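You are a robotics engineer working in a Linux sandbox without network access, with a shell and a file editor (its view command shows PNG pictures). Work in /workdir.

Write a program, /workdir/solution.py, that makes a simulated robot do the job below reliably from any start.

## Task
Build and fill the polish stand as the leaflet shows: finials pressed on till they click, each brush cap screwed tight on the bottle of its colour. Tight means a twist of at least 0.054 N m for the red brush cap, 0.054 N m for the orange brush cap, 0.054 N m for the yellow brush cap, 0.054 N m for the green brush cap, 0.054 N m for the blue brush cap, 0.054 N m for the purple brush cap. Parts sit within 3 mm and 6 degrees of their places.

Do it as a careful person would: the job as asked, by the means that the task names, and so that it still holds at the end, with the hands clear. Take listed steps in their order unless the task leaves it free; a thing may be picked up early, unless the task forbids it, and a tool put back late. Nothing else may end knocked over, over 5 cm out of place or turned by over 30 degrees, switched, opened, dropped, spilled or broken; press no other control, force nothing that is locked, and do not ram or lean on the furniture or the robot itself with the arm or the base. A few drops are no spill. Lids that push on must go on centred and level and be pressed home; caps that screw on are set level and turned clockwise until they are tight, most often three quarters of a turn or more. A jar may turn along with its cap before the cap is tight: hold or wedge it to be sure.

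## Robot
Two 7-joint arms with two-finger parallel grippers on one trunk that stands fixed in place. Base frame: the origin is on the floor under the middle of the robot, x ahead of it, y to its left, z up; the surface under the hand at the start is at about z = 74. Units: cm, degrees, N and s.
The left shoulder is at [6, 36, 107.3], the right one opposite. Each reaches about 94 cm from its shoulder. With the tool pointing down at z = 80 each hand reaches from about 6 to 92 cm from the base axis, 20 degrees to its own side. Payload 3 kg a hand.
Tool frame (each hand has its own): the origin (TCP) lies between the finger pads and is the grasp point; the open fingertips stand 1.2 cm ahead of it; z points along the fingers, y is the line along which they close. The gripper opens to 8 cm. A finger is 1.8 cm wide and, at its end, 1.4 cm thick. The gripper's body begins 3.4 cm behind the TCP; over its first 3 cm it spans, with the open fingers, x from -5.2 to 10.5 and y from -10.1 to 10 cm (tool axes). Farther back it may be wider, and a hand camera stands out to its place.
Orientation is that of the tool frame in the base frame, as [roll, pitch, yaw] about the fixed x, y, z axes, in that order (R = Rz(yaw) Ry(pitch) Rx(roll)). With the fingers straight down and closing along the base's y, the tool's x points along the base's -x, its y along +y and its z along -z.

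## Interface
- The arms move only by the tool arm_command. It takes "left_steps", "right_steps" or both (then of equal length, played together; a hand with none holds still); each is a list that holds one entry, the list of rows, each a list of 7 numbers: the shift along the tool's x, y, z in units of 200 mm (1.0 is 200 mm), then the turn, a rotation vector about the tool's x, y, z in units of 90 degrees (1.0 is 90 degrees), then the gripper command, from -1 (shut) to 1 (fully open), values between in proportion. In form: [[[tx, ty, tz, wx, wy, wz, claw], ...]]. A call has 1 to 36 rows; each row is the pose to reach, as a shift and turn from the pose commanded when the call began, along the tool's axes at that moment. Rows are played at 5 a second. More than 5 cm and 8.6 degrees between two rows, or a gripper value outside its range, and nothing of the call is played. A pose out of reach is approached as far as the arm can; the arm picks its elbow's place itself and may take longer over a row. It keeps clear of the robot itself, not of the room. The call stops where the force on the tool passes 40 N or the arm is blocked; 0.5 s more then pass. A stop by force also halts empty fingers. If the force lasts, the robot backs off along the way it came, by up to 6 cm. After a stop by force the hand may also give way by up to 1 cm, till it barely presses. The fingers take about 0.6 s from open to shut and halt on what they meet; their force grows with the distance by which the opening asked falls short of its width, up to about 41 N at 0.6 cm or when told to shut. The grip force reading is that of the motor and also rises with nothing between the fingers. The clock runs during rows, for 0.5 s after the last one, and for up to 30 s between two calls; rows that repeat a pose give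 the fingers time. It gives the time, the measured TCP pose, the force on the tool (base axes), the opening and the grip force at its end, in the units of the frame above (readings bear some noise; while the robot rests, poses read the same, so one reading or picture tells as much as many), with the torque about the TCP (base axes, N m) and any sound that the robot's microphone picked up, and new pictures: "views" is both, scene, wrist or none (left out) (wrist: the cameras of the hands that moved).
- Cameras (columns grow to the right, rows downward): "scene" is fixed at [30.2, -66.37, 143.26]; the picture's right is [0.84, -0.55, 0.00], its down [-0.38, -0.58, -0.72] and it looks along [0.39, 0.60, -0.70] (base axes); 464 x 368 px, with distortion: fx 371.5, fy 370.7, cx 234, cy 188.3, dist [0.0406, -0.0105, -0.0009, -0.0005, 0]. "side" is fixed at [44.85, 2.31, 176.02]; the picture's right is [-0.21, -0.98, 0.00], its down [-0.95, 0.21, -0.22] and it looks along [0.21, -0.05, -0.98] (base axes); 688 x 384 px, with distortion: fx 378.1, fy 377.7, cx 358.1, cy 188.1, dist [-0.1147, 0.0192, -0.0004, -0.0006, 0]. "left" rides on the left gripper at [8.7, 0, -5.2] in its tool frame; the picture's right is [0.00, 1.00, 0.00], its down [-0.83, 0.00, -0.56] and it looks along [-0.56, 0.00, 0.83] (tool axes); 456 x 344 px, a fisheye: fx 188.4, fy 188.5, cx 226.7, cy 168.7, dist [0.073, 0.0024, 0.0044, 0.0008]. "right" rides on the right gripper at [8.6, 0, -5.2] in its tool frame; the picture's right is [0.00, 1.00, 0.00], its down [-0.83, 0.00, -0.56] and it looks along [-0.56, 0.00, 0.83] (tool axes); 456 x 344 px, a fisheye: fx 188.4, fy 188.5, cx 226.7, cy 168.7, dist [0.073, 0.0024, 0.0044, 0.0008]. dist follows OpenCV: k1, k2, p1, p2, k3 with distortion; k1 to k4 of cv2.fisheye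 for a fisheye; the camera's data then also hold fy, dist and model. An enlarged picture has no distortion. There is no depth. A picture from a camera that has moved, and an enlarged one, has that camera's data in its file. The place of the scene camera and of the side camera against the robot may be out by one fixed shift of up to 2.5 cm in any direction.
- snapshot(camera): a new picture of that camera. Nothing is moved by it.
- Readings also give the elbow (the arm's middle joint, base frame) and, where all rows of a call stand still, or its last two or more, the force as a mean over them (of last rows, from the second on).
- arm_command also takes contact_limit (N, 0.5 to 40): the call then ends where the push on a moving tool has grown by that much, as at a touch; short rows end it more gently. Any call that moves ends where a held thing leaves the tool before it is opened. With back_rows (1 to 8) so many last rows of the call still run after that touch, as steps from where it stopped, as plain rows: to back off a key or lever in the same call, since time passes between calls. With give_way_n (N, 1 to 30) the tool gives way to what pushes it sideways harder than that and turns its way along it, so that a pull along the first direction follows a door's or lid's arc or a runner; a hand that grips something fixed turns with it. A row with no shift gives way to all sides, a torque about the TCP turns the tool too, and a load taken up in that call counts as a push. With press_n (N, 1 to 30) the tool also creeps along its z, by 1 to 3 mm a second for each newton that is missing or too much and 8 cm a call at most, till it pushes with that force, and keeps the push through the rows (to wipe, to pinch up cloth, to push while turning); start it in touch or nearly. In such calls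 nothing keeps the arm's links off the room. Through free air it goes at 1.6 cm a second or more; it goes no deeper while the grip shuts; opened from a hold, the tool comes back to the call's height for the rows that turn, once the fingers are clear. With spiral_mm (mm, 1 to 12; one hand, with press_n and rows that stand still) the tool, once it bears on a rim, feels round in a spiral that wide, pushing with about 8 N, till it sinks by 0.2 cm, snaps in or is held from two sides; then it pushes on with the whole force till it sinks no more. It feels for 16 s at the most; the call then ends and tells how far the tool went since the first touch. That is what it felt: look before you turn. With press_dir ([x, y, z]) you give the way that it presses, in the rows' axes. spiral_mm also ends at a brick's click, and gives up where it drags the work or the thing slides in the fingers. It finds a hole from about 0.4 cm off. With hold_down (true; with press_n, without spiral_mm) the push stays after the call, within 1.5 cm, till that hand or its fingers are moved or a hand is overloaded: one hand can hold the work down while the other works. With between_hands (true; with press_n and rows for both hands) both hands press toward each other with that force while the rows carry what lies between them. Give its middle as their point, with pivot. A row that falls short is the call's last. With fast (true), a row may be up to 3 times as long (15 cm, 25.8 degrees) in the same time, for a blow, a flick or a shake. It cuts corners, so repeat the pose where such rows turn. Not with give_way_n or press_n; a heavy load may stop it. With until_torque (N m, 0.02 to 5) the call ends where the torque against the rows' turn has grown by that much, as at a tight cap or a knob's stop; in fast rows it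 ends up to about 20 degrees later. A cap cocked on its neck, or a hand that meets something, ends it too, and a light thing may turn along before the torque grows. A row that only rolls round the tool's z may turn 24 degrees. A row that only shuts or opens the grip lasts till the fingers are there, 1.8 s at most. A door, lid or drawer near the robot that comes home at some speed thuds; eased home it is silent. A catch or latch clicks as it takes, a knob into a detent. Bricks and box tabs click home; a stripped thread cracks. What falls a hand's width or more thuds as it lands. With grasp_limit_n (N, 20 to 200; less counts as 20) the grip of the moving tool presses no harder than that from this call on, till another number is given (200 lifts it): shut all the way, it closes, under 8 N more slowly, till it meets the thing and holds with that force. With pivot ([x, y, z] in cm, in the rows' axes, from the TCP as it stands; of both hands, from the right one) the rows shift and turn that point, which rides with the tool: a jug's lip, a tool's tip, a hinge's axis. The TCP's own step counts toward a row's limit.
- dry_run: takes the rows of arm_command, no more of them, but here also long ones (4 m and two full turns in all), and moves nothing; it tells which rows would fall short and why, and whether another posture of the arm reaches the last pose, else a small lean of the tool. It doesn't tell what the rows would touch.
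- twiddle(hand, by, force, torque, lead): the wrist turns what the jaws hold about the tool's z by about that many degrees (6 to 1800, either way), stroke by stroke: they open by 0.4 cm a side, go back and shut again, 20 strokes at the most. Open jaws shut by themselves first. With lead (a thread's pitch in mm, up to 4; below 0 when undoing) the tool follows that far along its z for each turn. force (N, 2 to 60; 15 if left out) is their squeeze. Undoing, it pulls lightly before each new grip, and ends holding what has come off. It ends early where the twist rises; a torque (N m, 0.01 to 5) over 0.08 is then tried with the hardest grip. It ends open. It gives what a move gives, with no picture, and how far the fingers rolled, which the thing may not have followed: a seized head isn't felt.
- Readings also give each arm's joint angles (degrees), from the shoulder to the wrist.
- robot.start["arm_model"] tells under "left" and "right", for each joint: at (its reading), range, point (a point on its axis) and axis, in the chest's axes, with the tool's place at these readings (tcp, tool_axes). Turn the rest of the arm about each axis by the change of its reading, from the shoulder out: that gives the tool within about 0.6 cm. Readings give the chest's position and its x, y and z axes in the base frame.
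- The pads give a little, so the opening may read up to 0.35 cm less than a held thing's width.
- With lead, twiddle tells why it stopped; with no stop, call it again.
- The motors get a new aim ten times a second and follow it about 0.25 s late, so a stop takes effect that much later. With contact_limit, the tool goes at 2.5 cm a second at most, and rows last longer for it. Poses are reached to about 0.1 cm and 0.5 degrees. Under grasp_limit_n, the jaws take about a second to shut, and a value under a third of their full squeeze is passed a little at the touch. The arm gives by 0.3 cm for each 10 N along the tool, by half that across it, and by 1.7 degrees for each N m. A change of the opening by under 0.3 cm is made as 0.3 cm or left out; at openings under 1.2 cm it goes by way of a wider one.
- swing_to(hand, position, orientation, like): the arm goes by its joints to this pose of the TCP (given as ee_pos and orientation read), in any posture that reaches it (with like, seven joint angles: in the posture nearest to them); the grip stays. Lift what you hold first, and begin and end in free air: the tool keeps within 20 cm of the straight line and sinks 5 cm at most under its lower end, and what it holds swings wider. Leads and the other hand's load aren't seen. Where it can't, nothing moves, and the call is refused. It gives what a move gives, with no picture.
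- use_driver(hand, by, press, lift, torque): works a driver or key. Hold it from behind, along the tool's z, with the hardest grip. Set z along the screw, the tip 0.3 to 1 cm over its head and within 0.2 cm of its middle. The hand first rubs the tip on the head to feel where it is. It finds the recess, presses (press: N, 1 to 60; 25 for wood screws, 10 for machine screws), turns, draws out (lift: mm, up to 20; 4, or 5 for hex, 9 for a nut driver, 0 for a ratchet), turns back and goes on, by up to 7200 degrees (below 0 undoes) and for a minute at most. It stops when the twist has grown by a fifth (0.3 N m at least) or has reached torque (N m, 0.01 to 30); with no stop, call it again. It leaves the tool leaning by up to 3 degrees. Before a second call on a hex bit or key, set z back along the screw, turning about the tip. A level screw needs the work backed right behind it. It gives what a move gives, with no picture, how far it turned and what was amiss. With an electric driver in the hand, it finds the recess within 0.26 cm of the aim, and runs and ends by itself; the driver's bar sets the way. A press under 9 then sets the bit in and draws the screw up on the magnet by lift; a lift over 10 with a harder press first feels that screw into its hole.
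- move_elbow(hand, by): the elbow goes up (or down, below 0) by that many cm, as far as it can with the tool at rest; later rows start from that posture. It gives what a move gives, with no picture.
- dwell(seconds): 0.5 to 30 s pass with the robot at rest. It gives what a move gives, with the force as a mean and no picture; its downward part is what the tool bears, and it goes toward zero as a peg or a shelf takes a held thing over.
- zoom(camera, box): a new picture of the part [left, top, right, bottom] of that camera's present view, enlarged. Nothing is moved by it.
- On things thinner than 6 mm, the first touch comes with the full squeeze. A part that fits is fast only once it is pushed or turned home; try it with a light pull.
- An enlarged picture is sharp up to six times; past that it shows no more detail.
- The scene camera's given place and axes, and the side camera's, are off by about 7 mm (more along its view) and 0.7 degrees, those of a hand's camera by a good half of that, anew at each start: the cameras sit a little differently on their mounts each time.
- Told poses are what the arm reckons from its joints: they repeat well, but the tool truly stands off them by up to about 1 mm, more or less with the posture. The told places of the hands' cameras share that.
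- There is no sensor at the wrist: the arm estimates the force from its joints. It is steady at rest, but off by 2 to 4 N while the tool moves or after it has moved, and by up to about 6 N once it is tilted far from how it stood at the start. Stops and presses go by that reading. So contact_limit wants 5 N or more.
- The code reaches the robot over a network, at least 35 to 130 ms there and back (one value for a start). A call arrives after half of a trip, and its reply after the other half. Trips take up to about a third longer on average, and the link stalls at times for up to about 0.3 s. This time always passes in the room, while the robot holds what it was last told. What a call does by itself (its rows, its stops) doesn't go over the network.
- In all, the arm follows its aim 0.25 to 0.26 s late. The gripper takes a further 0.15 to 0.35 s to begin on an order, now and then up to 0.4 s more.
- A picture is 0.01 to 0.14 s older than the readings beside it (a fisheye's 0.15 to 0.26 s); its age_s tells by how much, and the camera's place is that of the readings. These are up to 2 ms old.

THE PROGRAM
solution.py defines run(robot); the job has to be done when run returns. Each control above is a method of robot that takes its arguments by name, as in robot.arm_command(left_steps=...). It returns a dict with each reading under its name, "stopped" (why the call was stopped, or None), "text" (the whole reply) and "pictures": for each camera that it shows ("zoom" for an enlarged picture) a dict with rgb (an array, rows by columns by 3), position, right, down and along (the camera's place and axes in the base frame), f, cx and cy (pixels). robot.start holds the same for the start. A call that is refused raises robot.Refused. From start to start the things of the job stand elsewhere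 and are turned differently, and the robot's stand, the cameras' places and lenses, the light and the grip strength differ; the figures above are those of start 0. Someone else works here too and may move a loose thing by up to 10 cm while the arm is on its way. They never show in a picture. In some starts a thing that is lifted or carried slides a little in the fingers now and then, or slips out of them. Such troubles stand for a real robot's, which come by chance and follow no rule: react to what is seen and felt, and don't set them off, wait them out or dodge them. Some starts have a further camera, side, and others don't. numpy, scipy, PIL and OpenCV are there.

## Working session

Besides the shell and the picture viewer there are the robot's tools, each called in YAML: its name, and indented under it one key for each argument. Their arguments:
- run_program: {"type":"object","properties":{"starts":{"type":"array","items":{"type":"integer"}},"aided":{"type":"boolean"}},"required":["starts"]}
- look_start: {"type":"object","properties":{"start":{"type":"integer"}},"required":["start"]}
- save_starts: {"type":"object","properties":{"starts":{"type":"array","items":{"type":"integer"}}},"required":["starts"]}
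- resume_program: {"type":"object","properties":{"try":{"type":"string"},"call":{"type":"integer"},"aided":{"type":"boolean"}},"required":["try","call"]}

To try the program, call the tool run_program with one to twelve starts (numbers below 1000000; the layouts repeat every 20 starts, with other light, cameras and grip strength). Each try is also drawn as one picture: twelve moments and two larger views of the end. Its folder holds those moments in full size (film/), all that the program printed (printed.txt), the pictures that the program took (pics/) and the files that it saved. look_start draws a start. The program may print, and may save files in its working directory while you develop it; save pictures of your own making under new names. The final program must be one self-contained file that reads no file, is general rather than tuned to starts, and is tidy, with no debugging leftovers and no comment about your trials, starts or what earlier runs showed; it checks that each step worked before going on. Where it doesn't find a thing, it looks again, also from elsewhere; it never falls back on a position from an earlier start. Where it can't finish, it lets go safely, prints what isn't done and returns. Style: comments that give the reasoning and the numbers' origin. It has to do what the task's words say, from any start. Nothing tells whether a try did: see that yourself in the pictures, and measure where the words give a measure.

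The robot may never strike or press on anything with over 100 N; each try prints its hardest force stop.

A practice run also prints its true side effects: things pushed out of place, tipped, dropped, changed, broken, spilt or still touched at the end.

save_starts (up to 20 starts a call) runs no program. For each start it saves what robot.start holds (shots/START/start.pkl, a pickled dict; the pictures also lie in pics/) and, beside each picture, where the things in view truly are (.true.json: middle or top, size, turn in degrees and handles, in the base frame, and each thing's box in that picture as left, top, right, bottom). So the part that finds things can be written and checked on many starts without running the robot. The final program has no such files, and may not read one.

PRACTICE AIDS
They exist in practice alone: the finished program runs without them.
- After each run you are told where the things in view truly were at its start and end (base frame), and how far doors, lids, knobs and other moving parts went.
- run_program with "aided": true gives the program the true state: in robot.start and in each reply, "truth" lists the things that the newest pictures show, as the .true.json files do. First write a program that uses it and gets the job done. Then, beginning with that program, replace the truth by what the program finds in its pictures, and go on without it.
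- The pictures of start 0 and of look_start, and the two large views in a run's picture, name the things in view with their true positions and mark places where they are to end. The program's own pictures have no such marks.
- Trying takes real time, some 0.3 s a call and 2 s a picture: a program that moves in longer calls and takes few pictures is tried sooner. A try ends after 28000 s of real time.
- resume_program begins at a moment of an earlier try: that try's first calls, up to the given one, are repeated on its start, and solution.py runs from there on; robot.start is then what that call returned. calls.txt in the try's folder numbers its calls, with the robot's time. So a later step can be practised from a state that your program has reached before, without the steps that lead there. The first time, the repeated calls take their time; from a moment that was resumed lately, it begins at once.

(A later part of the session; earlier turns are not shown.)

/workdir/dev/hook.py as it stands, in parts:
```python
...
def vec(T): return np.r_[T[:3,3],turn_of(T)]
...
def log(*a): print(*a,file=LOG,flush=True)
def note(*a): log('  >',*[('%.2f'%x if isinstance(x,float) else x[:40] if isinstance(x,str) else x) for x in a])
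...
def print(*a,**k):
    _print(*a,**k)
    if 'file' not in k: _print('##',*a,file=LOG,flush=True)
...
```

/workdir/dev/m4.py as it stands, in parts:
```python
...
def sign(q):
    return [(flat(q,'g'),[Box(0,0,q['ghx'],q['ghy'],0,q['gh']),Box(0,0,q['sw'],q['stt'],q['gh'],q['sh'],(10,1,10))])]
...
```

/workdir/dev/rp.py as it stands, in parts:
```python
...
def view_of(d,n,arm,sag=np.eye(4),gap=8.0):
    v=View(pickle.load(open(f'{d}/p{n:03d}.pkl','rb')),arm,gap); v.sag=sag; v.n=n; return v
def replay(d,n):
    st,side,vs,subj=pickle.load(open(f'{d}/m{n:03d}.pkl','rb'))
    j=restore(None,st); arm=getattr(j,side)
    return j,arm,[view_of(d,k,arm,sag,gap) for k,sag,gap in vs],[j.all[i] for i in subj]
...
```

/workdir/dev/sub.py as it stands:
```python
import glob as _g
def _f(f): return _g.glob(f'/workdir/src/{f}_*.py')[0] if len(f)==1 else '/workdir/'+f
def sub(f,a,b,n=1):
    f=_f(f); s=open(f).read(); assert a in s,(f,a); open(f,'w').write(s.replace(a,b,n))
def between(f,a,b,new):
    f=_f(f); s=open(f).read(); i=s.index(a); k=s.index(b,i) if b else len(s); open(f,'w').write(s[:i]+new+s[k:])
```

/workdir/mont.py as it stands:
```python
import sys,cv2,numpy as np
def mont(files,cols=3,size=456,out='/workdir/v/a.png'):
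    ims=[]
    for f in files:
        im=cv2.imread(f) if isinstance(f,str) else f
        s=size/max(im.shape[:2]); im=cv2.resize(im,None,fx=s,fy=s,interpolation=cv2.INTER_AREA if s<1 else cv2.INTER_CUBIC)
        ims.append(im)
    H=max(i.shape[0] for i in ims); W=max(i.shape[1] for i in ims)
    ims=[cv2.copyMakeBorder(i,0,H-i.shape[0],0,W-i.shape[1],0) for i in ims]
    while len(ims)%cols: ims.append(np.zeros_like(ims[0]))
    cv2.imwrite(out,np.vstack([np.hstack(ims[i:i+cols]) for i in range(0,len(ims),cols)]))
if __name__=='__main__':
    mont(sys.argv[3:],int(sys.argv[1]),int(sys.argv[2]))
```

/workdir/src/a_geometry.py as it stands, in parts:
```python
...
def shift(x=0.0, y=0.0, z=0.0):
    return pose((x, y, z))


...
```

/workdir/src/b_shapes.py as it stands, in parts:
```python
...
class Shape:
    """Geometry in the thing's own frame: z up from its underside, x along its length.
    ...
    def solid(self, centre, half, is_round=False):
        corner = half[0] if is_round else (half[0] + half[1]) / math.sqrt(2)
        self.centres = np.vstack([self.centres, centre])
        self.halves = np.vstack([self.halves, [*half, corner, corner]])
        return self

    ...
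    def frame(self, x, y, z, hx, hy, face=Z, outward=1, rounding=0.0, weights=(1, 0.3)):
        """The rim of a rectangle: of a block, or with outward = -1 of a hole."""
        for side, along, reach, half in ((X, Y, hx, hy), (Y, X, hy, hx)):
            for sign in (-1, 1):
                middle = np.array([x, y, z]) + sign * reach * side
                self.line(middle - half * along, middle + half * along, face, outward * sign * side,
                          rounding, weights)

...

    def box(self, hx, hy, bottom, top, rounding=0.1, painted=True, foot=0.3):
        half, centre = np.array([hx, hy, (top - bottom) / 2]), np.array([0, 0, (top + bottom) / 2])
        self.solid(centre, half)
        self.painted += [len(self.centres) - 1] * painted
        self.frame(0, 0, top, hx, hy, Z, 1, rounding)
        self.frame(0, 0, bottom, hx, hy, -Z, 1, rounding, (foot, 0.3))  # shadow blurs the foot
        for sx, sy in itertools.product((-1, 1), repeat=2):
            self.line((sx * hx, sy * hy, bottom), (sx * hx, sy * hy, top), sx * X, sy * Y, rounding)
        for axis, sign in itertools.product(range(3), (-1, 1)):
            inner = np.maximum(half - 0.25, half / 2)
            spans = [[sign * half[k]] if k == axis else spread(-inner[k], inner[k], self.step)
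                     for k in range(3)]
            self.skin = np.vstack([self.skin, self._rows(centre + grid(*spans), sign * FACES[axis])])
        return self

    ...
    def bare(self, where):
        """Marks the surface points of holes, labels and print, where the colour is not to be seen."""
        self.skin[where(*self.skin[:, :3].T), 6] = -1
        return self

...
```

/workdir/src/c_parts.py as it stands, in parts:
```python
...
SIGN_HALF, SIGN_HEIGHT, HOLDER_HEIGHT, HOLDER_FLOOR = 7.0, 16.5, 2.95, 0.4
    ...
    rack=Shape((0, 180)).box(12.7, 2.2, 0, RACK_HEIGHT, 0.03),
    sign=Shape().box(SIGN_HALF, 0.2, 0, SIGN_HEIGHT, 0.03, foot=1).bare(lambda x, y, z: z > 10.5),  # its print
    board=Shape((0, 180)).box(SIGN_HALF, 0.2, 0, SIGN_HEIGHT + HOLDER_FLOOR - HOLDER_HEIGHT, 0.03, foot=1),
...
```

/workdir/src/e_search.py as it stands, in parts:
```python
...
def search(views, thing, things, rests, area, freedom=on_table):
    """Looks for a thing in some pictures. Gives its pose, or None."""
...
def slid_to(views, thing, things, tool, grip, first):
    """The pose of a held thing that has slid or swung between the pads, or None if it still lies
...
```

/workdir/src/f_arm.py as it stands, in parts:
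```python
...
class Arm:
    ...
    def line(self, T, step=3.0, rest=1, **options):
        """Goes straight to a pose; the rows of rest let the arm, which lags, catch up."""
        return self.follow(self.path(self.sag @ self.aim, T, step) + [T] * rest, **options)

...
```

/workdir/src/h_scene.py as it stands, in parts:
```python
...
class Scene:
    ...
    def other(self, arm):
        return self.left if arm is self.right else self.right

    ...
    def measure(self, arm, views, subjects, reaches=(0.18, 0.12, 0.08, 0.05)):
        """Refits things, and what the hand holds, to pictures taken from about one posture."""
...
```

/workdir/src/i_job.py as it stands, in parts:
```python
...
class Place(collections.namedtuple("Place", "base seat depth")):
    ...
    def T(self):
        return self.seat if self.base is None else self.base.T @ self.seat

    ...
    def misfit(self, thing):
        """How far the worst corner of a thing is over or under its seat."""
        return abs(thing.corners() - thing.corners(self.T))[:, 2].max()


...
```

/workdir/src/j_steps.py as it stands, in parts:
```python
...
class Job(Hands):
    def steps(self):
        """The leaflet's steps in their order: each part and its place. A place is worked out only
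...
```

```bash
cd /workdir; cat src/i_job.py
```

```text
# ----------------------------------------------------------------------------------------------
# Taking things and setting them down.
# ----------------------------------------------------------------------------------------------


class Place(collections.namedtuple("Place", "base seat depth")):
    """Where a thing is to go: its base (None for the table), its pose on that, and how far it has
    to be lowered from the first touch."""

    @property
    def T(self):
        return self.seat if self.base is None else self.base.T @ self.seat

    def tool(self, arm, height):
        """The tool pose that holds the arm's load this high over its seat."""
        return shift(z=height) @ self.T @ inv(arm.grip)

    def misfit(self, thing):
        """How far the worst corner of a thing is over or under its seat."""
        return abs(thing.corners() - thing.corners(self.T))[:, 2].max()


SEATED = 0.3  # the task's 3 mm


class Hands(Scene):

    def obstacles(self, thing):
        return Obstacles([other for other in self.things if other is not thing])

    def stand(self):
        """The parts that make up the stand's frame so far."""
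        return [self.slab] + [t for t in self.riders(self.slab) if t.kind in ("riser", "bar")]

    def confirm(self, arm, thing):
        """Looks whether a thing is where it is thought to be, and measures it there."""
        views = [arm.look(thing.corners(), 25)]
        evidence, T = weigh(views, thing, self.things, near(thing, thing.T))
        note("confirm", thing.name, evidence, vec(inv(thing.T) @ T))
        if evidence < PRESENT:
            thing.tried.clear()  # no grasp is to blame
            raise Missing(thing)
        root = self.root(thing)
        self.move_to(root, T @ inv(thing.T) @ root.T)
        self.measure(arm, views, [thing])

    def approach(self, arm, thing, grasp):
        """Brings the open fingers round a thing, after a last look at it from just above."""
        self.use(arm).set_gap(grasp.width + OPEN_BY)
        aside = shift(0, -14, 7) if thing is self.sign else np.eye(4)  # seen edge on, it shows too little
        arm.travel(arm.within_reach(shift(z=6) @ thing.T @ aside @ grasp.pose), self.things)
        self.confirm(arm, thing)
        arm.go(shift(z=3.5) @ thing.T @ grasp.pose, 1.0, rest=0, contact_limit=10)
        arm.go(thing.T @ grasp.pose, 0.4, rest=2, contact_limit=10)

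    def grab(self, arm, thing, grasp):
        arm.set_gap(0)
        if abs(arm.gap - grasp.width) > min(0.4, grasp.width / 2):
            raise Missing(thing, "is not between the fingers")

    def pick(self, thing, move, wider=0.0):
        """Grasps a thing and lifts it. With wider, the fingers come at it askew."""
        arm, grasp = move.arm, move.grasp
        note("plan", thing.name, move.arm.side, vec(move.grasp.pose), move.cost)
        thing.tried[arm, move.index] += 1
        self.approach(arm, thing, Grasp(inv(thing.T) @ move.tools[0], grasp.width + wider, 0))
        self.grab(arm, thing, grasp)
        if wider:
            thing.T = arm.tool @ inv(grasp.pose)
        # While it still stands on its base its height is known, which makes this the best moment
        # to measure how it lies in the fingers.
        self.measure(arm, [arm.look(thing.corners())], [thing])
        arm.hold(thing, inv(arm.tool) @ thing.T)
        note("grip", vec(arm.grip @ grasp.pose))
        arm.go(shift(z=5.5) @ arm.sag @ arm.aim, 0.8)  # that clears a bottle, known or not

    def look_at_load(self, arm, also=()):
        """Takes pictures of the load and follows it if it has slid between the pads. The sign is
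        edge on to its own hand's camera, so the other hand looks as well."""
        thing = arm.held
        views = [arm.look([*thing.corners(), *also])]
        tool, things = views[0].tool, self.things
        if thing is self.sign:
            views.append(self.other(arm).look(thing.corners(), 25))
            things.append(types.SimpleNamespace(T=tool, shape=views[0].hand))  # it hides a part
        T = slid_to(views, thing, things, tool, arm.grip, arm.first_grip)
        if T is not None:
            arm.grip, thing.T = inv(tool) @ T, T
        return views[0]

    def aim_at(self, arm, place):
        """Measures the load and the place in the same pictures, so that the camera's own errors
        fall out of the difference."""
        thing, views, bases = arm.held, [], []
        if place.base is not None:
            bases = [place.base]
            if place.base not in (self.rack, self.holder):
                bases = list(dict.fromkeys(self.stand() + bases))
            views = [arm.look(bases[0].corners())]
            if thing is self.riser and len(views[0].edges(self.slab, self.things)[0]) < 40:
                arm.go(shift(x=-6) @ arm.tool, rest=3)  # it hides the slab, so a look past its side
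                views = [arm.look(self.slab.corners())]
        mouth = grid((-1.5, 1.5), (-1.5, 1.5), place.depth + thing.shape.corners()[..., 2].min())
        views.append(self.look_at_load(arm, apply(place.T, mouth)))
        if bases:
            self.measure(arm, views, bases, (0.5, 0.3, 0.2))
        support = self.measure(arm, views, bases + [thing] * (thing is not self.sign))
        if bases and share_found({base: support[base] for base in bases}) < 0.55:  # 0.75 and up is usual
            raise Missing(bases[0])

    def lower(self, arm, place):
        """Lowers the load into its place: gently at the rim, more firmly once it is guided. The
        parts have under 0.1 cm of play, so now and then one has to feel its way off a rim."""
        def height(tool):
            return (tool @ arm.grip - place.T)[2, 3]

        arm.go(place.tool(arm, place.depth + 0.4), 0.3, rest=2, contact_limit=12)
        note("hover", vec(inv(place.T) @ arm.held.T))
        for goal, step, limit in ((max(place.depth - 0.6, 0), 0.1, 8), (0, 0.25, 18)):
            if height(arm.tool) > goal + 0.15:
                aim = arm.sag @ arm.aim
                arm.line(shift(z=goal - height(aim)) @ aim, step, contact_limit=limit)
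            if place.depth and height(arm.tool) > goal + SEATED:
                note("rim", vec(inv(place.T) @ arm.held.T))
                arm.feel()
        note("deep", vec(inv(place.T) @ arm.held.T))

    def slot_in(self, arm, place):
        """The slot is only 0.1 wider and longer than the sign, which also hides it. So the corner
        under the hand goes in first, well inside the slot's length; it is drawn against the
        slot's end, and then the other corner is let down."""
        grasp = inv(arm.grip)

        def tool(depth, inward, lean):
            return place.T @ shift(0, across, place.depth - depth) @ on_corner(grasp, lean, inward) @ grasp

        for across in (0, -0.07, 0.07, -0.14, 0.14, -0.21, 0.21):
            arm.go(tool(-0.6, 0.8, 7), 0.3, rest=2)
            stopped = arm.line(tool(0.8, 0.8, 7), 0.12, contact_limit=8)
            note("peck", across, vec(inv(tool(0.8, 0.8, 7) @ arm.grip) @ arm.held.T), stopped)
            if arm.tool[2, 3] < tool(0.5, 0.8, 7)[2, 3]:
                # Drawing 0.6 too far keeps the corner at the end; the sign gives way in the pads.
                # Turning back 2.2 degrees too far then makes up for that at the hand's height.
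                arm.go(tool(0.8, -0.6, 7), 0.2)
                for lean in (5, 3, 1, -1, -2.2):
                    arm.go(tool(0.8, -0.6, lean), 0.15, rest=0)
                note("level", vec(inv(place.T) @ arm.held.T))
                arm.line(tool(place.depth, -0.6, -2.2), 0.15, rest=2, contact_limit=10)
                note("down", vec(inv(place.T) @ arm.held.T))
                break

    def watch(self, arm, place):
        """Sets a hand where it sees the face of the sign at a place: over the caps, but under the
        other hand, and with 4 cm to spare for that arm's moves. From there it measures the base,
        whose ends show badly to a hand that looks along the sign."""
        obstacles = Obstacles(self.things)
        for distance, tilt, angle in itertools.product((32, 40, 50), (25, 38, 10), (30, 45, 60)):
            T = arm.facing(apply(place.T, 12 * Z), distance, yaw_of(place.T) + 90 - angle * arm.sign, tilt)
            if hand_cost(arm, T, arm.gap, obstacles) < 3 and arm.room(T, obstacles, arm.gap) > 2.9:
                if arm.can_reach([T, shift(y=-4 * arm.sign) @ T]):
                    arm.travel(T, self.things)
                    parts = [t for t in [place.base] + self.riders(place.base) if t is not self.sign]
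                    self.measure(arm, [arm.look(place.base.corners(), 30)], parts, COARSE)
                    return

    def suited(self, arm, place):
        """The place with its seat turned as suits the hand that holds the load, or None."""
        obstacles = self.obstacles(arm.held)
        places = [place._replace(seat=place.seat @ turn(angle * Z)) for angle in arm.held.shape.turns]
        # The load never lies in the fingers quite as planned, hence the slack.
        costs = [hand_cost(arm, place.tool(arm, 0), arm.gap + LET_GO_BY, obstacles, 0.2) for place in places]
        return next((places[k] for k in np.argsort(costs)
                     if costs[k] < math.inf and self.feasible(arm, [places[k].tool(arm, 0)])), None)

    def put(self, arm, place):
        """Brings the load to its place and lets it go there, once it is seen to be down."""
        thing = self.use(arm).held
        for _ in range(3):
            place = self.suited(arm, place)
            if place is None:
                raise Setback(f"the {thing.name} cannot be set down as it is held")
            arm.travel(place.tool(arm, place.depth + 1.5), self.things)
            if thing is self.sign:
                self.watch(self.other(arm), place)
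            self.aim_at(arm, place)
            if thing is self.sign:
                self.slot_in(arm, place)
            else:
                self.lower(arm, place)
            if thing.kind in LONG and thing.T[2, 3] - place.T[2, 3] < 0.7:
                self.look_at_load(arm)  # with one end held up, it may only have swung in the pads
            note("misfit", place.misfit(thing))
            if place.misfit(thing) < SEATED + 0.1:
                arm.held, thing.T, thing.base = None, place.T, place.base
                return self.let_go(arm)
            arm.go(shift(z=place.depth + 1.5 - thing.T[2, 3] + place.T[2, 3]) @ arm.tool, 0.4, rest=3)
        raise Setback(f"the {thing.name} does not go in")

    def let_go(self, arm):
        arm.held = None
        arm.set_gap(arm.gap + LET_GO_BY)
        arm.go(shift(z=5) @ arm.sag @ arm.aim, 1.0, rest=3)

    def is_seated(self, views, thing, T):
        """Whether a thing shows at this pose on the stand. Its hole or post leaves it no way
        sideways, so that what offset there is tells its height."""
        def rising(trial):
            return Freedom(T, (0.04, 0.04, 0.5, 0.3, 1.0, 0.3), [trial])

        evidence, seen = weigh(views, thing, self.things, [T], rising, (0.3, 0.2, 0.12))
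        note("seated", thing.name, evidence, vec(inv(T) @ seen))
        offsets = thing.corners(seen) - thing.corners(T)
        return evidence > PRESENT and max(abs(offsets[:, 2]).max(), norm(offsets.mean(0))) < SEATED

    def check_seat(self, arm, thing):
        views, known = [arm.look(thing.corners(), 40)], self.slab.T
        self.measure(arm, views, [t for t in self.stand() if t is not thing], (0.3, 0.2, 0.12, 0.08))
        seated = self.is_seated(views, thing, thing.T)
        self.move_to(self.slab, known)  # such a close look shows too little of the stand to go by
        return seated

    def free_spots(self, thing, radius):
        """Places on the table with this much room round them, the handiest first."""
        obstacles = self.obstacles(thing)
        spots = [shift(x, y, TABLE) @ turn(90 * Z) for x, y in grid(spread(42, 78, 4), spread(-52, 40, 4))]
        return [Place(None, T, 0) for T in sorted(spots, key=lambda T: norm(T[:2, 3] - (54, 0)))
                if np.linalg.norm(obstacles.cloud[:, :2] - T[:2, 3], axis=1).min() > radius
                and obstacles.room(thing.shape, shift(z=6) @ T @ shift(z=-3 * (thing.kind != "cap"))) > 2.9]

    def spare_spots(self, thing):
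        """Where a thing can be left upright for a while, the handiest first."""
        if thing is self.sign:
            return [Place(self.holder, shift(z=HOLDER_FLOOR), HOLDER_HEIGHT - HOLDER_FLOOR)]
        if thing.kind != "cap":
            return self.free_spots(thing, 6)[:8] + self.free_spots(thing, 14)[:4]
        caps = [cap for cap in self.things if cap.kind == "cap" and cap is not thing]
        holes = [Place(self.rack, shift(RACK_PITCH * (k - 2.5), 0, RACK_HEIGHT), STEM) for k in range(6)]
        return [hole for hole in holes
                if self.rack.T is not None and all(norm((hole.T - cap.T)[:3, 3]) > 2 for cap in caps)]

    def feasible(self, arm, tools):
        """Whether the arm gets to these poses, coming from above and leaving that way."""
        if math.inf in map(arm.strain, tools):
            return False
        if all(T[2, 2] < -0.85 for T in tools):  # within 30 degrees of upright, strain is right
            return True
        return self.use(arm).can_reach([shift(z=z) @ T for T in tools for z in (6, 0, 6)])

    def plan(self, thing, start, end, wider=0.0):
        """The easiest move that takes a thing from one pose to another, or None."""
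        options = moves(self.arms, thing, start, end, self.things, wider)
        return next((move for move in options if self.feasible(move.arm, move.tools)), None)

    def fetch(self, thing, place):
        """Takes a thing into a hand that can bring it to its place. Gives that arm."""
        if thing.base is self.holder:
            return self.pull_out(thing, place)
        for _ in range(4):
            move = self.plan(thing, thing.T, place.T)
            if move:
                self.pick(thing, move)
                return move.arm
            if not (self.relay(thing, place) or self.lay_out(thing, place) or self.rake(thing, place)):
                break
        raise Setback(f"neither hand can bring the {thing.name} to its place")

    def relay(self, thing, place):
        """Takes a thing to a spot from which a hand can bring it on. Tells whether there is one."""
        options = []
        for spot in self.spare_spots(thing) if self.plan(thing, thing.T, thing.T) else ():
            first = self.plan(thing, thing.T, spot.T)
            second = first and self.plan(thing, spot.T, place.T)
            if second:
                options.append((first.cost + second.cost, first, spot))
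        if options:
            _, move, spot = min(options, key=lambda option: option[0])
            note("relay", thing.name, move.arm.side, vec(spot.seat))
            self.pick(thing, move)
            self.put(move.arm, spot)
        return bool(options)

    def lay_out(self, thing, place):
        """To stand a fallen thing up, the hand has to lean far over from the side of its top. Where
        there is no room for that, it is first laid elsewhere. Tells whether that was of any use."""
        middle = pose(apply(thing.T, thing.shape.centres[0]))
        for skew in (0, 15, -15, 30, -30) if thing.T[2, 2] < 0.95 else ():
            # The fingers may stand askew, since the thing turns with them as they shut.
            start, wider = middle @ turn(skew * Z) @ inv(middle) @ thing.T, abs(skew) / 22
            if not self.plan(thing, start, start, wider):
                continue
            goals = [place] + self.spare_spots(thing)[-3:]
            for spot, yaw in itertools.product(self.free_spots(thing, 14)[:12:3], (90, 45, 135, 0, 180)):
                spot = spot._replace(seat=spot.seat @ turn(yaw * Z) @ on_side(thing))
                move = self.plan(thing, start, spot.T, wider)
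                if move and any(self.plan(thing, spot.T, goal.T) for goal in goals):
                    note("lay out", thing.name, skew, move.arm.side, vec(spot.seat))
                    self.pick(thing, move, wider)
                    self.put(move.arm, spot)
                    return True
        return False

    def rake(self, thing, place):
        """Draws a thing aside with the shut fingertips, where the hand, which is 20 cm wide, has no
        room to grasp it. Tells whether that was of any use."""
        obstacles, middle = self.obstacles(thing), thing.corners().mean(0)
        is_long = thing.kind in LONG
        if not is_long and self.plan(thing, thing.T, thing.T):
            return False
        least = min(0.5, obstacles.room(thing.shape, pose(Z) @ thing.T) - 0.3)
        for pull, heading in itertools.product(range(2, 9), (90, -90) if is_long else range(0, 360, 15)):
            way = pose(middle) @ turn((yaw_of(thing.T) + heading) * Z)
            along, back, bottom, top = way[:3, 0], *apply(inv(way), thing.corners())[:, (0, 2, 2)].T
            if any(obstacles.room(thing.shape, pose(k * along + Z) @ thing.T) < least for k in range(1, pull + 1)):
                continue
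            end = pose(pull * along) @ thing.T
            for (yaw, half), tilt, arm in itertools.product(((180, 0.9), (0, 0.9), (90, 1.45), (-90, 1.45)), (0, 12, 25), self.arms):
                tip = shift(back.min() - half - 0.1, 0, max(bottom.min() + 0.5, top.max() - 1.3))
                tools = [way @ shift(x) @ tip @ tool_down(yaw, tilt) @ shift(z=-1.2) for x in (-0.6, pull)]
                if sum(hand_cost(arm, T, 0, obstacles) for T in tools) < math.inf:
                    if not self.plan(thing, end, place.T if is_long else end):
                        break
                    note("rake", arm.side, pull, heading, yaw, tilt)
                    self.approach(arm, thing, Grasp(inv(thing.T) @ tools[0], -OPEN_BY, 0))
                    arm.go(tools[1], 0.4, rest=2, contact_limit=15)
                    thing.T = end
                    self.let_go(arm)
                    self.hunt(thing, lambda views: self.relocate(views, thing))
                    return True
        return False

    def pull_out(self, sign, place):
        """Takes the sign out of its holder. The fingers have to lie along its faces, which leaves
        a far sign out of reach. But a hand that leans toward the robot reaches farther, the more so
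        with its fingers wide open: the far one tips the sign and its light holder toward the hand.
        The holder settles back as the sign comes out."""
        def leaning(lean):
            short = min(SIGN_HELD * math.sin(math.radians(lean)), 3.2)  # open fingers span 4 each way
            met = sign.T @ shift(z=SIGN_HELD) @ turn(lean * X) @ shift(0, -short, -SIGN_HELD)
            for move in moves(self.arms, sign, met, place.T, self.things):
                yield move.cost + 2 * (lean > 0), lean, short, move

        for _, lean, short, move in heapq.merge(*map(leaning, range(0, 37, 3))):
            in_slot = [place.T @ on_corner(move.grasp.pose, angle) @ move.grasp.pose for angle in (8, -4)]
            if self.feasible(move.arm, move.tools + in_slot):
                break
        else:
            raise Setback("neither hand can bring the sign to its place")
        arm, grasp = move.arm, move.grasp
        note("plan", arm.side, lean, vec(grasp.pose), move.cost)
        sign.tried[arm, move.index] += 1
        self.approach(arm, sign, Grasp(inv(sign.T) @ move.tools[0], grasp.width + 2 * short, 0))
        edge = shift(0, -self.holder.shape.halves[0, 1], -HOLDER_FLOOR)
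        for angle in range(lean + 1):  # no further than it takes to keep it within reach
            tipped = sign.T @ edge @ turn(angle * X) @ inv(edge)
            if arm.strain(tipped @ grasp.pose) <= arm.strain(move.tools[0]):
                break
        arm.go(tipped @ grasp.pose, 0.3)
        for gap in np.arange(arm.gap - 1, 1.2, -1):  # by steps, so that it is not flung over
            arm.set_gap(gap)
        self.grab(arm, sign, grasp)
        arm.hold(sign, inv(grasp.pose))
        arm.go(tipped @ shift(z=5.5) @ grasp.pose, 0.4)
        return arm
```

```bash
cd /workdir; cat src/j_steps.py; cat dev/full.py; cat build.py; cat /tmp/v6.py; cat /tmp/v2.py
```

```text
# ----------------------------------------------------------------------------------------------
# The job.
# ----------------------------------------------------------------------------------------------

CAP_RESTS, CAP_TIGHT = 4.08, 3.63  # the height of a cap's rim over its bottle's foot
TWIST = 0.14  # N m; 0.054 is asked for, and the wrist's reading wavers by up to 0.06
LEAD = 3  # mm a turn: a cap sinks by 0.45 cm in the turn and a half that it takes
ATTEMPTS = 8


class Job(Hands):

    def steps(self):
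        """The leaflet's steps in their order: each part and its place. A place is worked out only
        when its turn has come, since a bar may have gone on either way round."""
        slab, (front_bar, back_bar) = self.slab, self.bars
        yield self.riser, Place(slab, shift(0, POST_Y, SLAB_HEIGHT), POST_TOP - SLAB_HEIGHT)
        yield front_bar, Place(slab, shift(0, PIN_Y, SLAB_HEIGHT), PIN_TOP - SLAB_HEIGHT)
        level = SLAB_HEIGHT + RISER_HEIGHT
        yield back_bar, Place(slab, shift(0, POST_Y, level), POST_TOP - level)
        level += BAR_HEIGHT + 0.1  # a finial comes to rest 0.1 short of its click
        for finial, x in zip(self.finials, (-POST_X, POST_X)):
            yield finial, Place(slab, shift(x, POST_Y, level), POST_TOP - level)
        for bar, row in ((back_bar, BACK_ROW), (front_bar, FRONT_ROW)):
            for colour, x in zip(row, (-WELL_PITCH, 0, WELL_PITCH)):
                yield self.bottles[colour], Place(bar, shift(x * np.sign(bar.T[:3, 0] @ slab.T[:3, 0])), BAR_HEIGHT)
        # The front row first: a hand that turns there would strike the caps of the back row.
        for colour in ("orange", "red", "yellow", "green", "purple", "blue"):
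            yield self.caps[colour], Place(self.bottles[colour], shift(z=CAP_RESTS), NECK_TOP + STEM - CAP_RESTS)
        yield self.sign, Place(slab, shift(0, SLOT_Y, SLAB_HEIGHT - SLOT_DEPTH), SLOT_DEPTH)

    def upright_over(self, thing, grasp, gap):
        """The arm that best stands over a round thing like this, and the grasp turned for it."""
        obstacles = self.obstacles(thing)
        options = []
        for arm in self.arms:
            spin, cost = best_spin(arm, thing, thing.T, grasp, gap, obstacles)
            options.append((cost + norm((arm.tool - thing.T)[:2, 3]) / 100, arm, spin @ grasp))
        cost, arm, grasp = min(options, key=lambda option: option[0])
        if cost == math.inf:
            raise Setback(f"no hand can stand upright over the {thing.name}")
        return self.use(arm), grasp

    def press_home(self, finial):
        """Presses a finial down with the shut fingertips till it clicks, which takes about 15 N.
        The arm gives way by about 0.5 cm for each 10 N, so each step adds about 4 N. It also
        creeps sideways, which would jam the finial on its post, so each step takes that back."""
        def clicked():
            return sum(arm.clicks for arm in self.arms) > self.finials.index(finial)

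        arm, grasp = self.upright_over(finial, shift(z=FINIAL_HEIGHT + 1.2) @ DOWN, 0)
        touch, back = finial.T @ grasp, np.zeros(2)
        arm.travel(shift(z=3) @ touch, self.things)
        arm.set_gap(0)
        for depth in np.arange(-0.2, 2.5, 0.2):
            if clicked() or arm.force[2] > 32:
                break
            arm.line(shift(*back, -depth) @ touch, 0.3)
            back += 0.8 * (touch - arm.tool)[:2, 3]
        arm.go(shift(z=5) @ touch, 0.8)
        if not clicked():
            raise Setback("the finial did not click")
        finial.T = shift(z=-0.1) @ finial.T

    def tighten(self, cap):
        """Screws down a cap that rests on its bottle's thread. The square well holds the bottle."""
        grasp = min(grasps("cap"), key=lambda g: g.cost)
        arm, turned = self.upright_over(cap, grasp.pose, grasp.width + OPEN_BY)
        self.approach(arm, cap, grasp._replace(pose=turned))
        for _ in range(4):  # the last go proves the one before: a tight cap turns no more
            stopped = arm.twiddle(by=720, torque=TWIST, lead=LEAD)
            tight = "twist" in (stopped or "") and arm.reading["fingers rolled"] < 25
            if tight:
                break
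        cap.T = cap.base.T @ shift(z=CAP_TIGHT)
        self.let_go(arm)
        if not tight:
            raise Setback(f"the {cap.name} is not tight")
        if not self.check_seat(arm, cap):
            # It has bound part way, so it is cocked: undone, it settles level on the thread.
            self.approach(arm, cap, grasp._replace(pose=inv(cap.T) @ shift(z=-4.8) @ arm.tool))
            arm.twiddle(by=-720, lead=-LEAD)
            cap.T = cap.base.T @ shift(z=CAP_RESTS)
            raise Setback(f"the {cap.name} did not run down its thread")

    def install(self, thing, place):
        """One step of the leaflet, taken up from wherever the last attempt has left it."""
        if thing.base is not place.base:
            arm = next((arm for arm in self.arms if arm.held), None) or self.fetch(thing, place)
            self.put(arm, place)
            if thing is self.sign:
                arm = self.use(self.other(arm))
                self.watch(arm, place)
            if not self.check_seat(arm, thing):
                thing.base = None
                raise Missing(thing, "does not sit in its place")
        if thing.kind == "finial":
            self.press_home(thing)
        elif thing.kind == "cap":
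            self.tighten(thing)

    def put_down(self, arm):
        """Lowers a load, just as it hangs, onto the nearest free part of the table."""
        thing = self.use(arm).held
        middle = thing.corners().mean(0)
        radius = np.linalg.norm(thing.corners() - middle, axis=1).max() + 5
        free = min(self.free_spots(thing, radius) or self.free_spots(thing, 0),
                   key=lambda spot: norm((spot.T[:3, 3] - middle)[:2]))
        over = shift(*(free.T[:3, 3] - middle)[:2], TABLE + 4 - thing.corners()[:, 2].min())
        arm.travel(over @ arm.tool, self.things)
        arm.line(shift(z=-7) @ arm.tool, 0.2, contact_limit=6)
        self.let_go(arm)

    def set_aside(self, arm):
        """Gets rid of a load, upright on a spare spot if it can."""
        spot = next((spot for spot in self.spare_spots(arm.held) if self.suited(arm, spot)), None)
        if spot:
            with contextlib.suppress(Setback):
                self.put(arm, spot)
        if arm.held:
            self.put_down(arm)

    def recover(self, thing, place, setback):
        """Gets the hands clear after a setback and finds out how things stand now."""
        missing = setback.thing if isinstance(setback, Missing) else None
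        for arm in self.arms:
            if arm.tool[2, 3] < TABLE + 24:
                if not arm.held:
                    arm.set_gap(arm.gap + LET_GO_BY)
                arm.line(shift(z=4) @ arm.tool, 0.6, rest=3, contact_limit=15)
            arm.untangle()
            if arm.held and arm.held is missing:
                self.put_down(arm)
            elif arm.held and not missing:
                if arm.held is self.sign:
                    return  # it stands nowhere but in a slot, so it is best kept in the hand
                self.set_aside(arm)
        lost = missing or thing

        def found(views):
            if lost is thing and thing.base is None and self.is_seated(views, thing, place.T):
                thing.T, thing.base = place.T, place.base  # it fell into its place
                return True
            return self.find_in(views, lost) if lost.T is None else self.relocate(views, lost)

        views = self.hunt(lost, found)
        note("found", lost.name, vec(lost.T))
        for other in self.things:  # what else is loose may have been moved too
            if other.base is None and other.kind in ("riser", "bar", "bottle", "finial") and other is not thing:
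                if 0 < weigh(views, other, self.things, [other.T])[0] < PRESENT:
                    note("also", other.name, self.relocate(views, other), vec(other.T))

    def persist(self, thing, place):
        """Does a step, looking again and trying anew after each setback."""
        setback = Missing(thing) if thing.T is None else None
        for _ in range(ATTEMPTS):
            try:
                if setback:
                    self.recover(thing, place, setback)
                return self.install(thing, place)
            except Setback as new:
                print(f"Setback at the {thing.name}: {new}.")
                setback = new
        raise setback

    def withdraw(self):
        """Leaves both hands empty and well above the table."""
        for arm in self.arms:
            with contextlib.suppress(Setback):
                if arm.held:
                    self.set_aside(arm)
            with contextlib.suppress(Setback):
                if arm.held:  # there is no way to a free spot: down till it rests on something
                    arm.line(shift(z=TABLE - arm.tool[2, 3]) @ arm.tool, 0.3, contact_limit=6)
                    self.let_go(arm)
            with contextlib.suppress(Setback):
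                arm.rise()


def run(robot):
    job = Job(robot)
    done = []
    try:
        job.survey()
        for thing, place in job.steps():
            job.persist(thing, place)
            done.append(thing)
        print("The stand is built and filled.")
    except Setback as setback:
        parts = [job.riser, *job.bars, *job.finials, *job.bottles.values(), *job.caps.values(), job.sign]
        print(f"Giving up: {setback}. Not done: {', '.join(p.name for p in parts if p not in done)}.")
    job.withdraw()
_run=run
_persist=Job.persist
def persist(s,thing,place):
    save(s,'%02d'%len(glob.glob('st_*.pkl'))); log('==== STEP',thing.name,'cpu %.0f'%time.process_time())
    if thing is s.riser: dump(s)
    return _persist(s,thing,place)
Job.persist=persist
import glob
def run(robot):
    try: _run(Spy(robot))
    except Exception: print(traceback.format_exc()[-1500:])
import sys,glob,base64,zlib
"build.py final | build.py dev [experiment.py [state.pkl]]"
src=''.join(open(f).read() for f in sorted(glob.glob('/workdir/src/[a-z]*_*.py')))
if sys.argv[1]!='final':
    src+=open('/workdir/dev/hook.py').read()
    if len(sys.argv)>3: src+='\nSTATE=%r\n'%base64.b64encode(zlib.compress(open(sys.argv[3],'rb').read()))
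    if len(sys.argv)>2: src+=open(sys.argv[2]).read()
else: src=src.rstrip()+'\n'
compile(src,'solution.py','exec'); open('/workdir/solution.py','w').write(src)
exec(open('/workdir/dev/rp.py').read())
import re
R=[]; note=lambda *a: R.append(a)
part=int(sys.argv[1])
for d in sorted(glob.glob('runs/041_*'))[part::2]:
    s=open(d+'/log.txt').read().split('==== STEP ')[-1]
    n=int(re.search(r'measure \[(\d+), (\d+)\]',s)[2])
    j,arm,views,subj=replay(d,n); j.measure(arm,views,subj)
    place=list(j.steps())[-1][1]
    vs=[view_of(d,n+2,arm,arm.sag,0.4),view_of(d,n+3,j.other(arm),j.other(arm).sag,2.4)]
    tool=vs[0].tool; things=j.things+[types.SimpleNamespace(T=tool,shape=vs[0].hand)]
    t=time.time(); T=slid_to(vs,j.sign,things,tool,arm.grip,arm.grip); j.sign.T=tool@arm.grip if T is None else T
    print(d[-3:],R[-2][1:2],np.round(R[-1][1:4],2),R[-1][4],T is not None,'misfit %.2f'%place.misfit(j.sign),'%.0fs'%(time.time()-t),flush=True)
exec(open('/workdir/dev/rp.py').read())
import re
R=[]; note=lambda *a: R.append(a)
for d in sorted(glob.glob('runs/041_*'))+sorted(glob.glob('runs/037_*')):
    s=open(d+'/log.txt').read().split('==== STEP ')[-1]
    m=re.search(r'measure \[(\d+)\][^\n]*\n  > seated sign ([\d.]+)',s)
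    if not m: continue
    j,arm,views,subj=replay(d,int(m[1])); j.measure(arm,views,subj,(0.3,0.2,0.12,0.08))
    ok=j.is_seated(views,j.sign,j.sign.T)
    tr=Thing('sign','black',T=j.sign.T); co=[t for t in j.things if t is not j.sign]+[tr]
    print(d[-12:],m[2],ok,round(R[-1][2],2),R[-1][3],'colour',np.round(coloured(views[0],tr,co),2),m[1])
```

```bash
cd /workdir; cp -r src src_bak_1415; cat > /tmp/e1.py <<'E'
exec(open('/workdir/dev/sub.py').read())
sub('b','''    def box(self, hx, hy, bottom, top, rounding=0.1, painted=True, foot=0.3):
        half, centre = np.array([hx, hy, (top - bottom) / 2]), np.array([0, 0, (top + bottom) / 2])
        self.solid(centre, half)
        self.painted += [len(self.centres) - 1] * painted
        self.frame(0, 0, top, hx, hy, Z, 1, rounding)
        self.frame(0, 0, bottom, hx, hy, -Z, 1, rounding, (foot, 0.3))  # shadow blurs the foot
        for sx, sy in itertools.product((-1, 1), repeat=2):
            self.line((sx * hx, sy * hy, bottom), (sx * hx, sy * hy, top), sx * X, sy * Y, rounding)
''','''    def box(self, hx, hy, bottom, top, rounding=0.1, foot=0.3, crease=0.3):
        half, centre = np.array([hx, hy, (top - bottom) / 2]), np.array([0, 0, (top + bottom) / 2])
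        self.solid(centre, half)
        self.painted.append(len(self.centres) - 1)
        self.frame(0, 0, top, hx, hy, Z, 1, rounding, (1, crease))
        self.frame(0, 0, bottom, hx, hy, -Z, 1, rounding, (foot, crease))  # shadow blurs the foot
        for sx, sy in itertools.product((-1, 1), repeat=2):
            self.line((sx * hx, sy * hy, bottom), (sx * hx, sy * hy, top), sx * X, sy * Y, rounding, (1, crease))
''')
sub('c','''sign=Shape().box(SIGN_HALF, 0.2, 0, SIGN_HEIGHT, 0.03, foot=1).bare(lambda x, y, z: z > 10.5),  # its print''','''sign=Shape().box(SIGN_HALF, 0.2, 0, SIGN_HEIGHT, 0.03, 1, 0).bare(lambda x, y, z: z > 10.5),  # its print''')
E
python3 /tmp/e1.py; grep -n "painted=" src/*.py; cat dev/rp.py; (python3 /tmp/v6.py 0 & python3 /tmp/v6.py 1; wait)
```

```text
src/b_shapes.py:80:    def lathe(self, x, y, profile, rounding=0.0, painted=True, foot=0.3):
src/c_parts.py:20:        shape.lathe(x, y, [(0.4, SLAB_HEIGHT), (0.4, top - 0.32), (0.29, top - 0.02)], painted=False)
src/c_parts.py:46:    shape.lathe(0, 0, [(0.615, shoulder), (0.615, NECK_TOP)], painted=False)
src/c_parts.py:57:        shape.lathe(0, 0, stem, painted=False, foot=0.5)
"replay helpers: loads all src and the hook, rebuilds a measure's inputs"
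import sys,glob,pickle,os,time
sys.path.insert(0,'/workdir'); os.chdir('/tmp')
for f in sorted(glob.glob('/workdir/src/[a-z]*_*.py'))+['/workdir/dev/hook.py']: exec(compile(open(f).read(),f,'exec'))
SAVE=False; Scene.measure=_measure; print=_print
os.chdir('/workdir')
from mont import mont
def view_of(d,n,arm,sag=np.eye(4),gap=8.0):
    v=View(pickle.load(open(f'{d}/p{n:03d}.pkl','rb')),arm,gap); v.sag=sag; v.n=n; return v
def replay(d,n):
    st,side,vs,subj=pickle.load(open(f'{d}/m{n:03d}.pkl','rb'))
    j=restore(None,st); arm=getattr(j,side)
    return j,arm,[view_of(d,k,arm,sag,gap) for k,sag,gap in vs],[j.all[i] for i in subj]
def big(v,subjects,things,z=2,box=None):
    g=v.image**(1/GAMMA); im=np.ascontiguousarray(np.clip(g[:,:,::-1]*(150/np.percentile(g,75)),0,255).astype(np.uint8))
    im=cv2.resize(im,None,fx=z,fy=z,interpolation=cv2.INTER_CUBIC)
    for t in subjects:
        P,tg,w=v.edges(t,things)
        if not len(P): continue
        ac,off,d=v.match(P,tg,3)
        for a,c,o,dd in zip(v.project(P),ac,off,d):
            q=lambda p:tuple(np.round(((p+.5)*z-.5)*16).astype(int))
            cv2.circle(im,q(a),16,(0,255,0) if dd>0 else (0,0,255),-1,cv2.LINE_AA,4)
            if dd>0: cv2.line(im,q(a),q(a+c*o),(255,0,255),1,cv2.LINE_AA,4)
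    if box: im=im[box[1]*z:box[3]*z,box[0]*z:box[2]*z]
    return im
160 (np.float64(0.6219512195121951),) [-42.5   76.34   0.99] [-0.02 -0.01  0.13 -0.07 -2.3  -0.62] True misfit 0.20 6s
161 (np.float64(0.4811320754716981),) [-114.58   55.51    0.88] [-0.28  0.03  0.09 -0.43 -1.86 -0.71] True misfit 0.12 7s
162 (np.float64(0.7169811320754716),) [-14.59  59.51   0.9 ] [ 0.18 -0.02  0.24  0.71 -0.92  0.32] True misfit 0.08 7s
163 (np.float64(0.7714285714285715),) [ 7.92 59.23  0.89] [ 0.02 -0.02 -0.15  0.62 -1.76  0.42] True misfit 0.19 7s
165 (np.float64(0.6941176470588235),) [-19.97   0.95   0.75] [ 0.17 -0.02  0.12  0.98 -1.09  0.69] False misfit 0.45 6s
167 (np.float64(0.8425925925925926),) [39.29 61.92  0.9 ] [-0.82 -0.03 -0.6   0.01 -1.15  0.08] False misfit 0.45 7s
169 (np.float64(0.7739130434782608),) [10.06 82.42  0.94] [ 0.09  0.   -0.07 -0.43 -2.59 -0.52] True misfit 0.13 5s
171 (np.float64(0.4528301886792453),) [-126.25   43.15    0.86] [-0.19  0.02  0.32 -0.24 -2.11 -0.06] True misfit 0.07 7sTraceback (most recent call last):
  File "/tmp/v6.py", line 13, in <module>
    print(d[-3:],R[-2][1:2],np.round(R[-1][1:4],2),R[-1][4],T is not None,'misfit %.2f'%place.misfit(j.sign),'%.0fs'%(time.time()-t),flush=True)
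                                                   ~~~~~^^^
IndexError: tuple index out of range
```

```bash
cd /workdir; cat > /tmp/e2.py <<'E'
exec(open('/workdir/dev/sub.py').read())
sub('i','''                note("down", vec(inv(place.T) @ arm.held.T))
                break
''','''                note("down", vec(inv(place.T) @ arm.held.T))
                arm.held.T = shift(z=arm.tool[2, 3] - tool(place.depth, 0, 0)[2, 3]) @ place.T
                arm.grip = inv(arm.tool) @ arm.held.T  # as it should lie now; the next look tells
                break
''')
E
python3 /tmp/e2.py; cat > /tmp/v7.py <<'E'
exec(open('/workdir/dev/rp.py').read())
import re
R=[]; note=lambda *a: R.append(a)
part=int(sys.argv[1])
for d in sorted(glob.glob('runs/041_*'))[part::2]:
    s=open(d+'/log.txt').read().split('==== STEP ')[-1]
    n=int(re.search(r'measure \[(\d+), (\d+)\]',s)[2])
    j,arm,views,subj=replay(d,n); j.measure(arm,views,subj)
    place=list(j.steps())[-1][1]
    vs=[view_of(d,n+2,arm,arm.sag,0.4),view_of(d,n+3,j.other(arm),j.other(arm).sag,2.4)]
    tool=vs[0].tool; things=j.things+[types.SimpleNamespace(T=tool,shape=vs[0].hand)]
    first=arm.grip
    short=tool[2,3]-(place.T@inv(first))[2,3]
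    grip=inv(tool)@shift(z=short)@place.T
    R.clear()
    t=time.time(); T=slid_to(vs,j.sign,things,tool,grip,first); j.sign.T=tool@grip if T is None else T
    print(d[-3:],'short %.2f'%short,np.round(R[0][1:],2),(np.round(R[1][1:4],2),R[1][4]) if len(R)>1 else '',T is not None,'misfit %.2f'%place.misfit(j.sign),'%.0fs'%(time.time()-t),flush=True)
E
(python3 /tmp/v7.py 0 & python3 /tmp/v7.py 1; wait)
```

```text
160 short -0.06 [ 0.89 82.  ] (array([45.41, 76.34,  0.99]), array([-0.03,  0.09,  0.13,  0.31, -0.22, -0.66])) True misfit 0.20 5s
161 short 0.03 [  0.82 108.  ] (array([30.47, 55.51,  0.88]), array([-0.2 ,  0.1 ,  0.03, -0.32,  0.06, -0.43])) False misfit 0.03 6s
162 short 0.35 [  0.5 107. ] (array([-105.61,   59.51,    0.9 ]), array([ 0.35,  0.07, -0.04,  1.05,  0.27,  0.1 ])) True misfit 0.08 6s
164 short -0.03 [  0.91 109.  ]  False misfit 0.03 0s
163 short -0.14 [  0.89 107.  ] (array([58.22, 59.23,  0.89]), array([ 0.03, -0.03, -0.16,  0.66,  0.57,  0.44])) False misfit 0.14 6s
166 short -0.04 [  0.85 108.  ] (array([42.79, 72.84,  0.92]), array([ 0.16, -0.03, -0.11,  0.08,  0.06,  0.04])) True misfit 0.13 6s
168 short -0.03 [  0.94 108.  ]  False misfit 0.03 0s
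165 short -0.01 [  0.71 104.  ] (array([-16.99,   0.95,   0.75]), array([ 0.19, -0.18,  0.1 ,  1.16,  0.83,  1.09])) False misfit 0.01 6s
170 short 0.10 [ 0.57 84.  ] (array([-60.78,  54.71,   0.92]), array([ 0.18, -0.05,  0.21, -0.15,  0.06,  0.39])) True misfit 0.13 6s
167 short -0.11 [  0.87 108.  ] (array([51.31, 61.92,  0.9 ]), array([-0.85, -0.11, -0.55, -0.08,  0.32,  0.35])) False misfit 0.11 6s
169 short 0.02 [  0.93 109.  ]  False misfit 0.02 0s
171 short -0.06 [  0.58 106.  ] (array([-70.27,  43.15,   0.86]), array([-0.11, -0.03,  0.18, -0.2 , -0.1 , -0.04])) True misfit 0.07 7s
```

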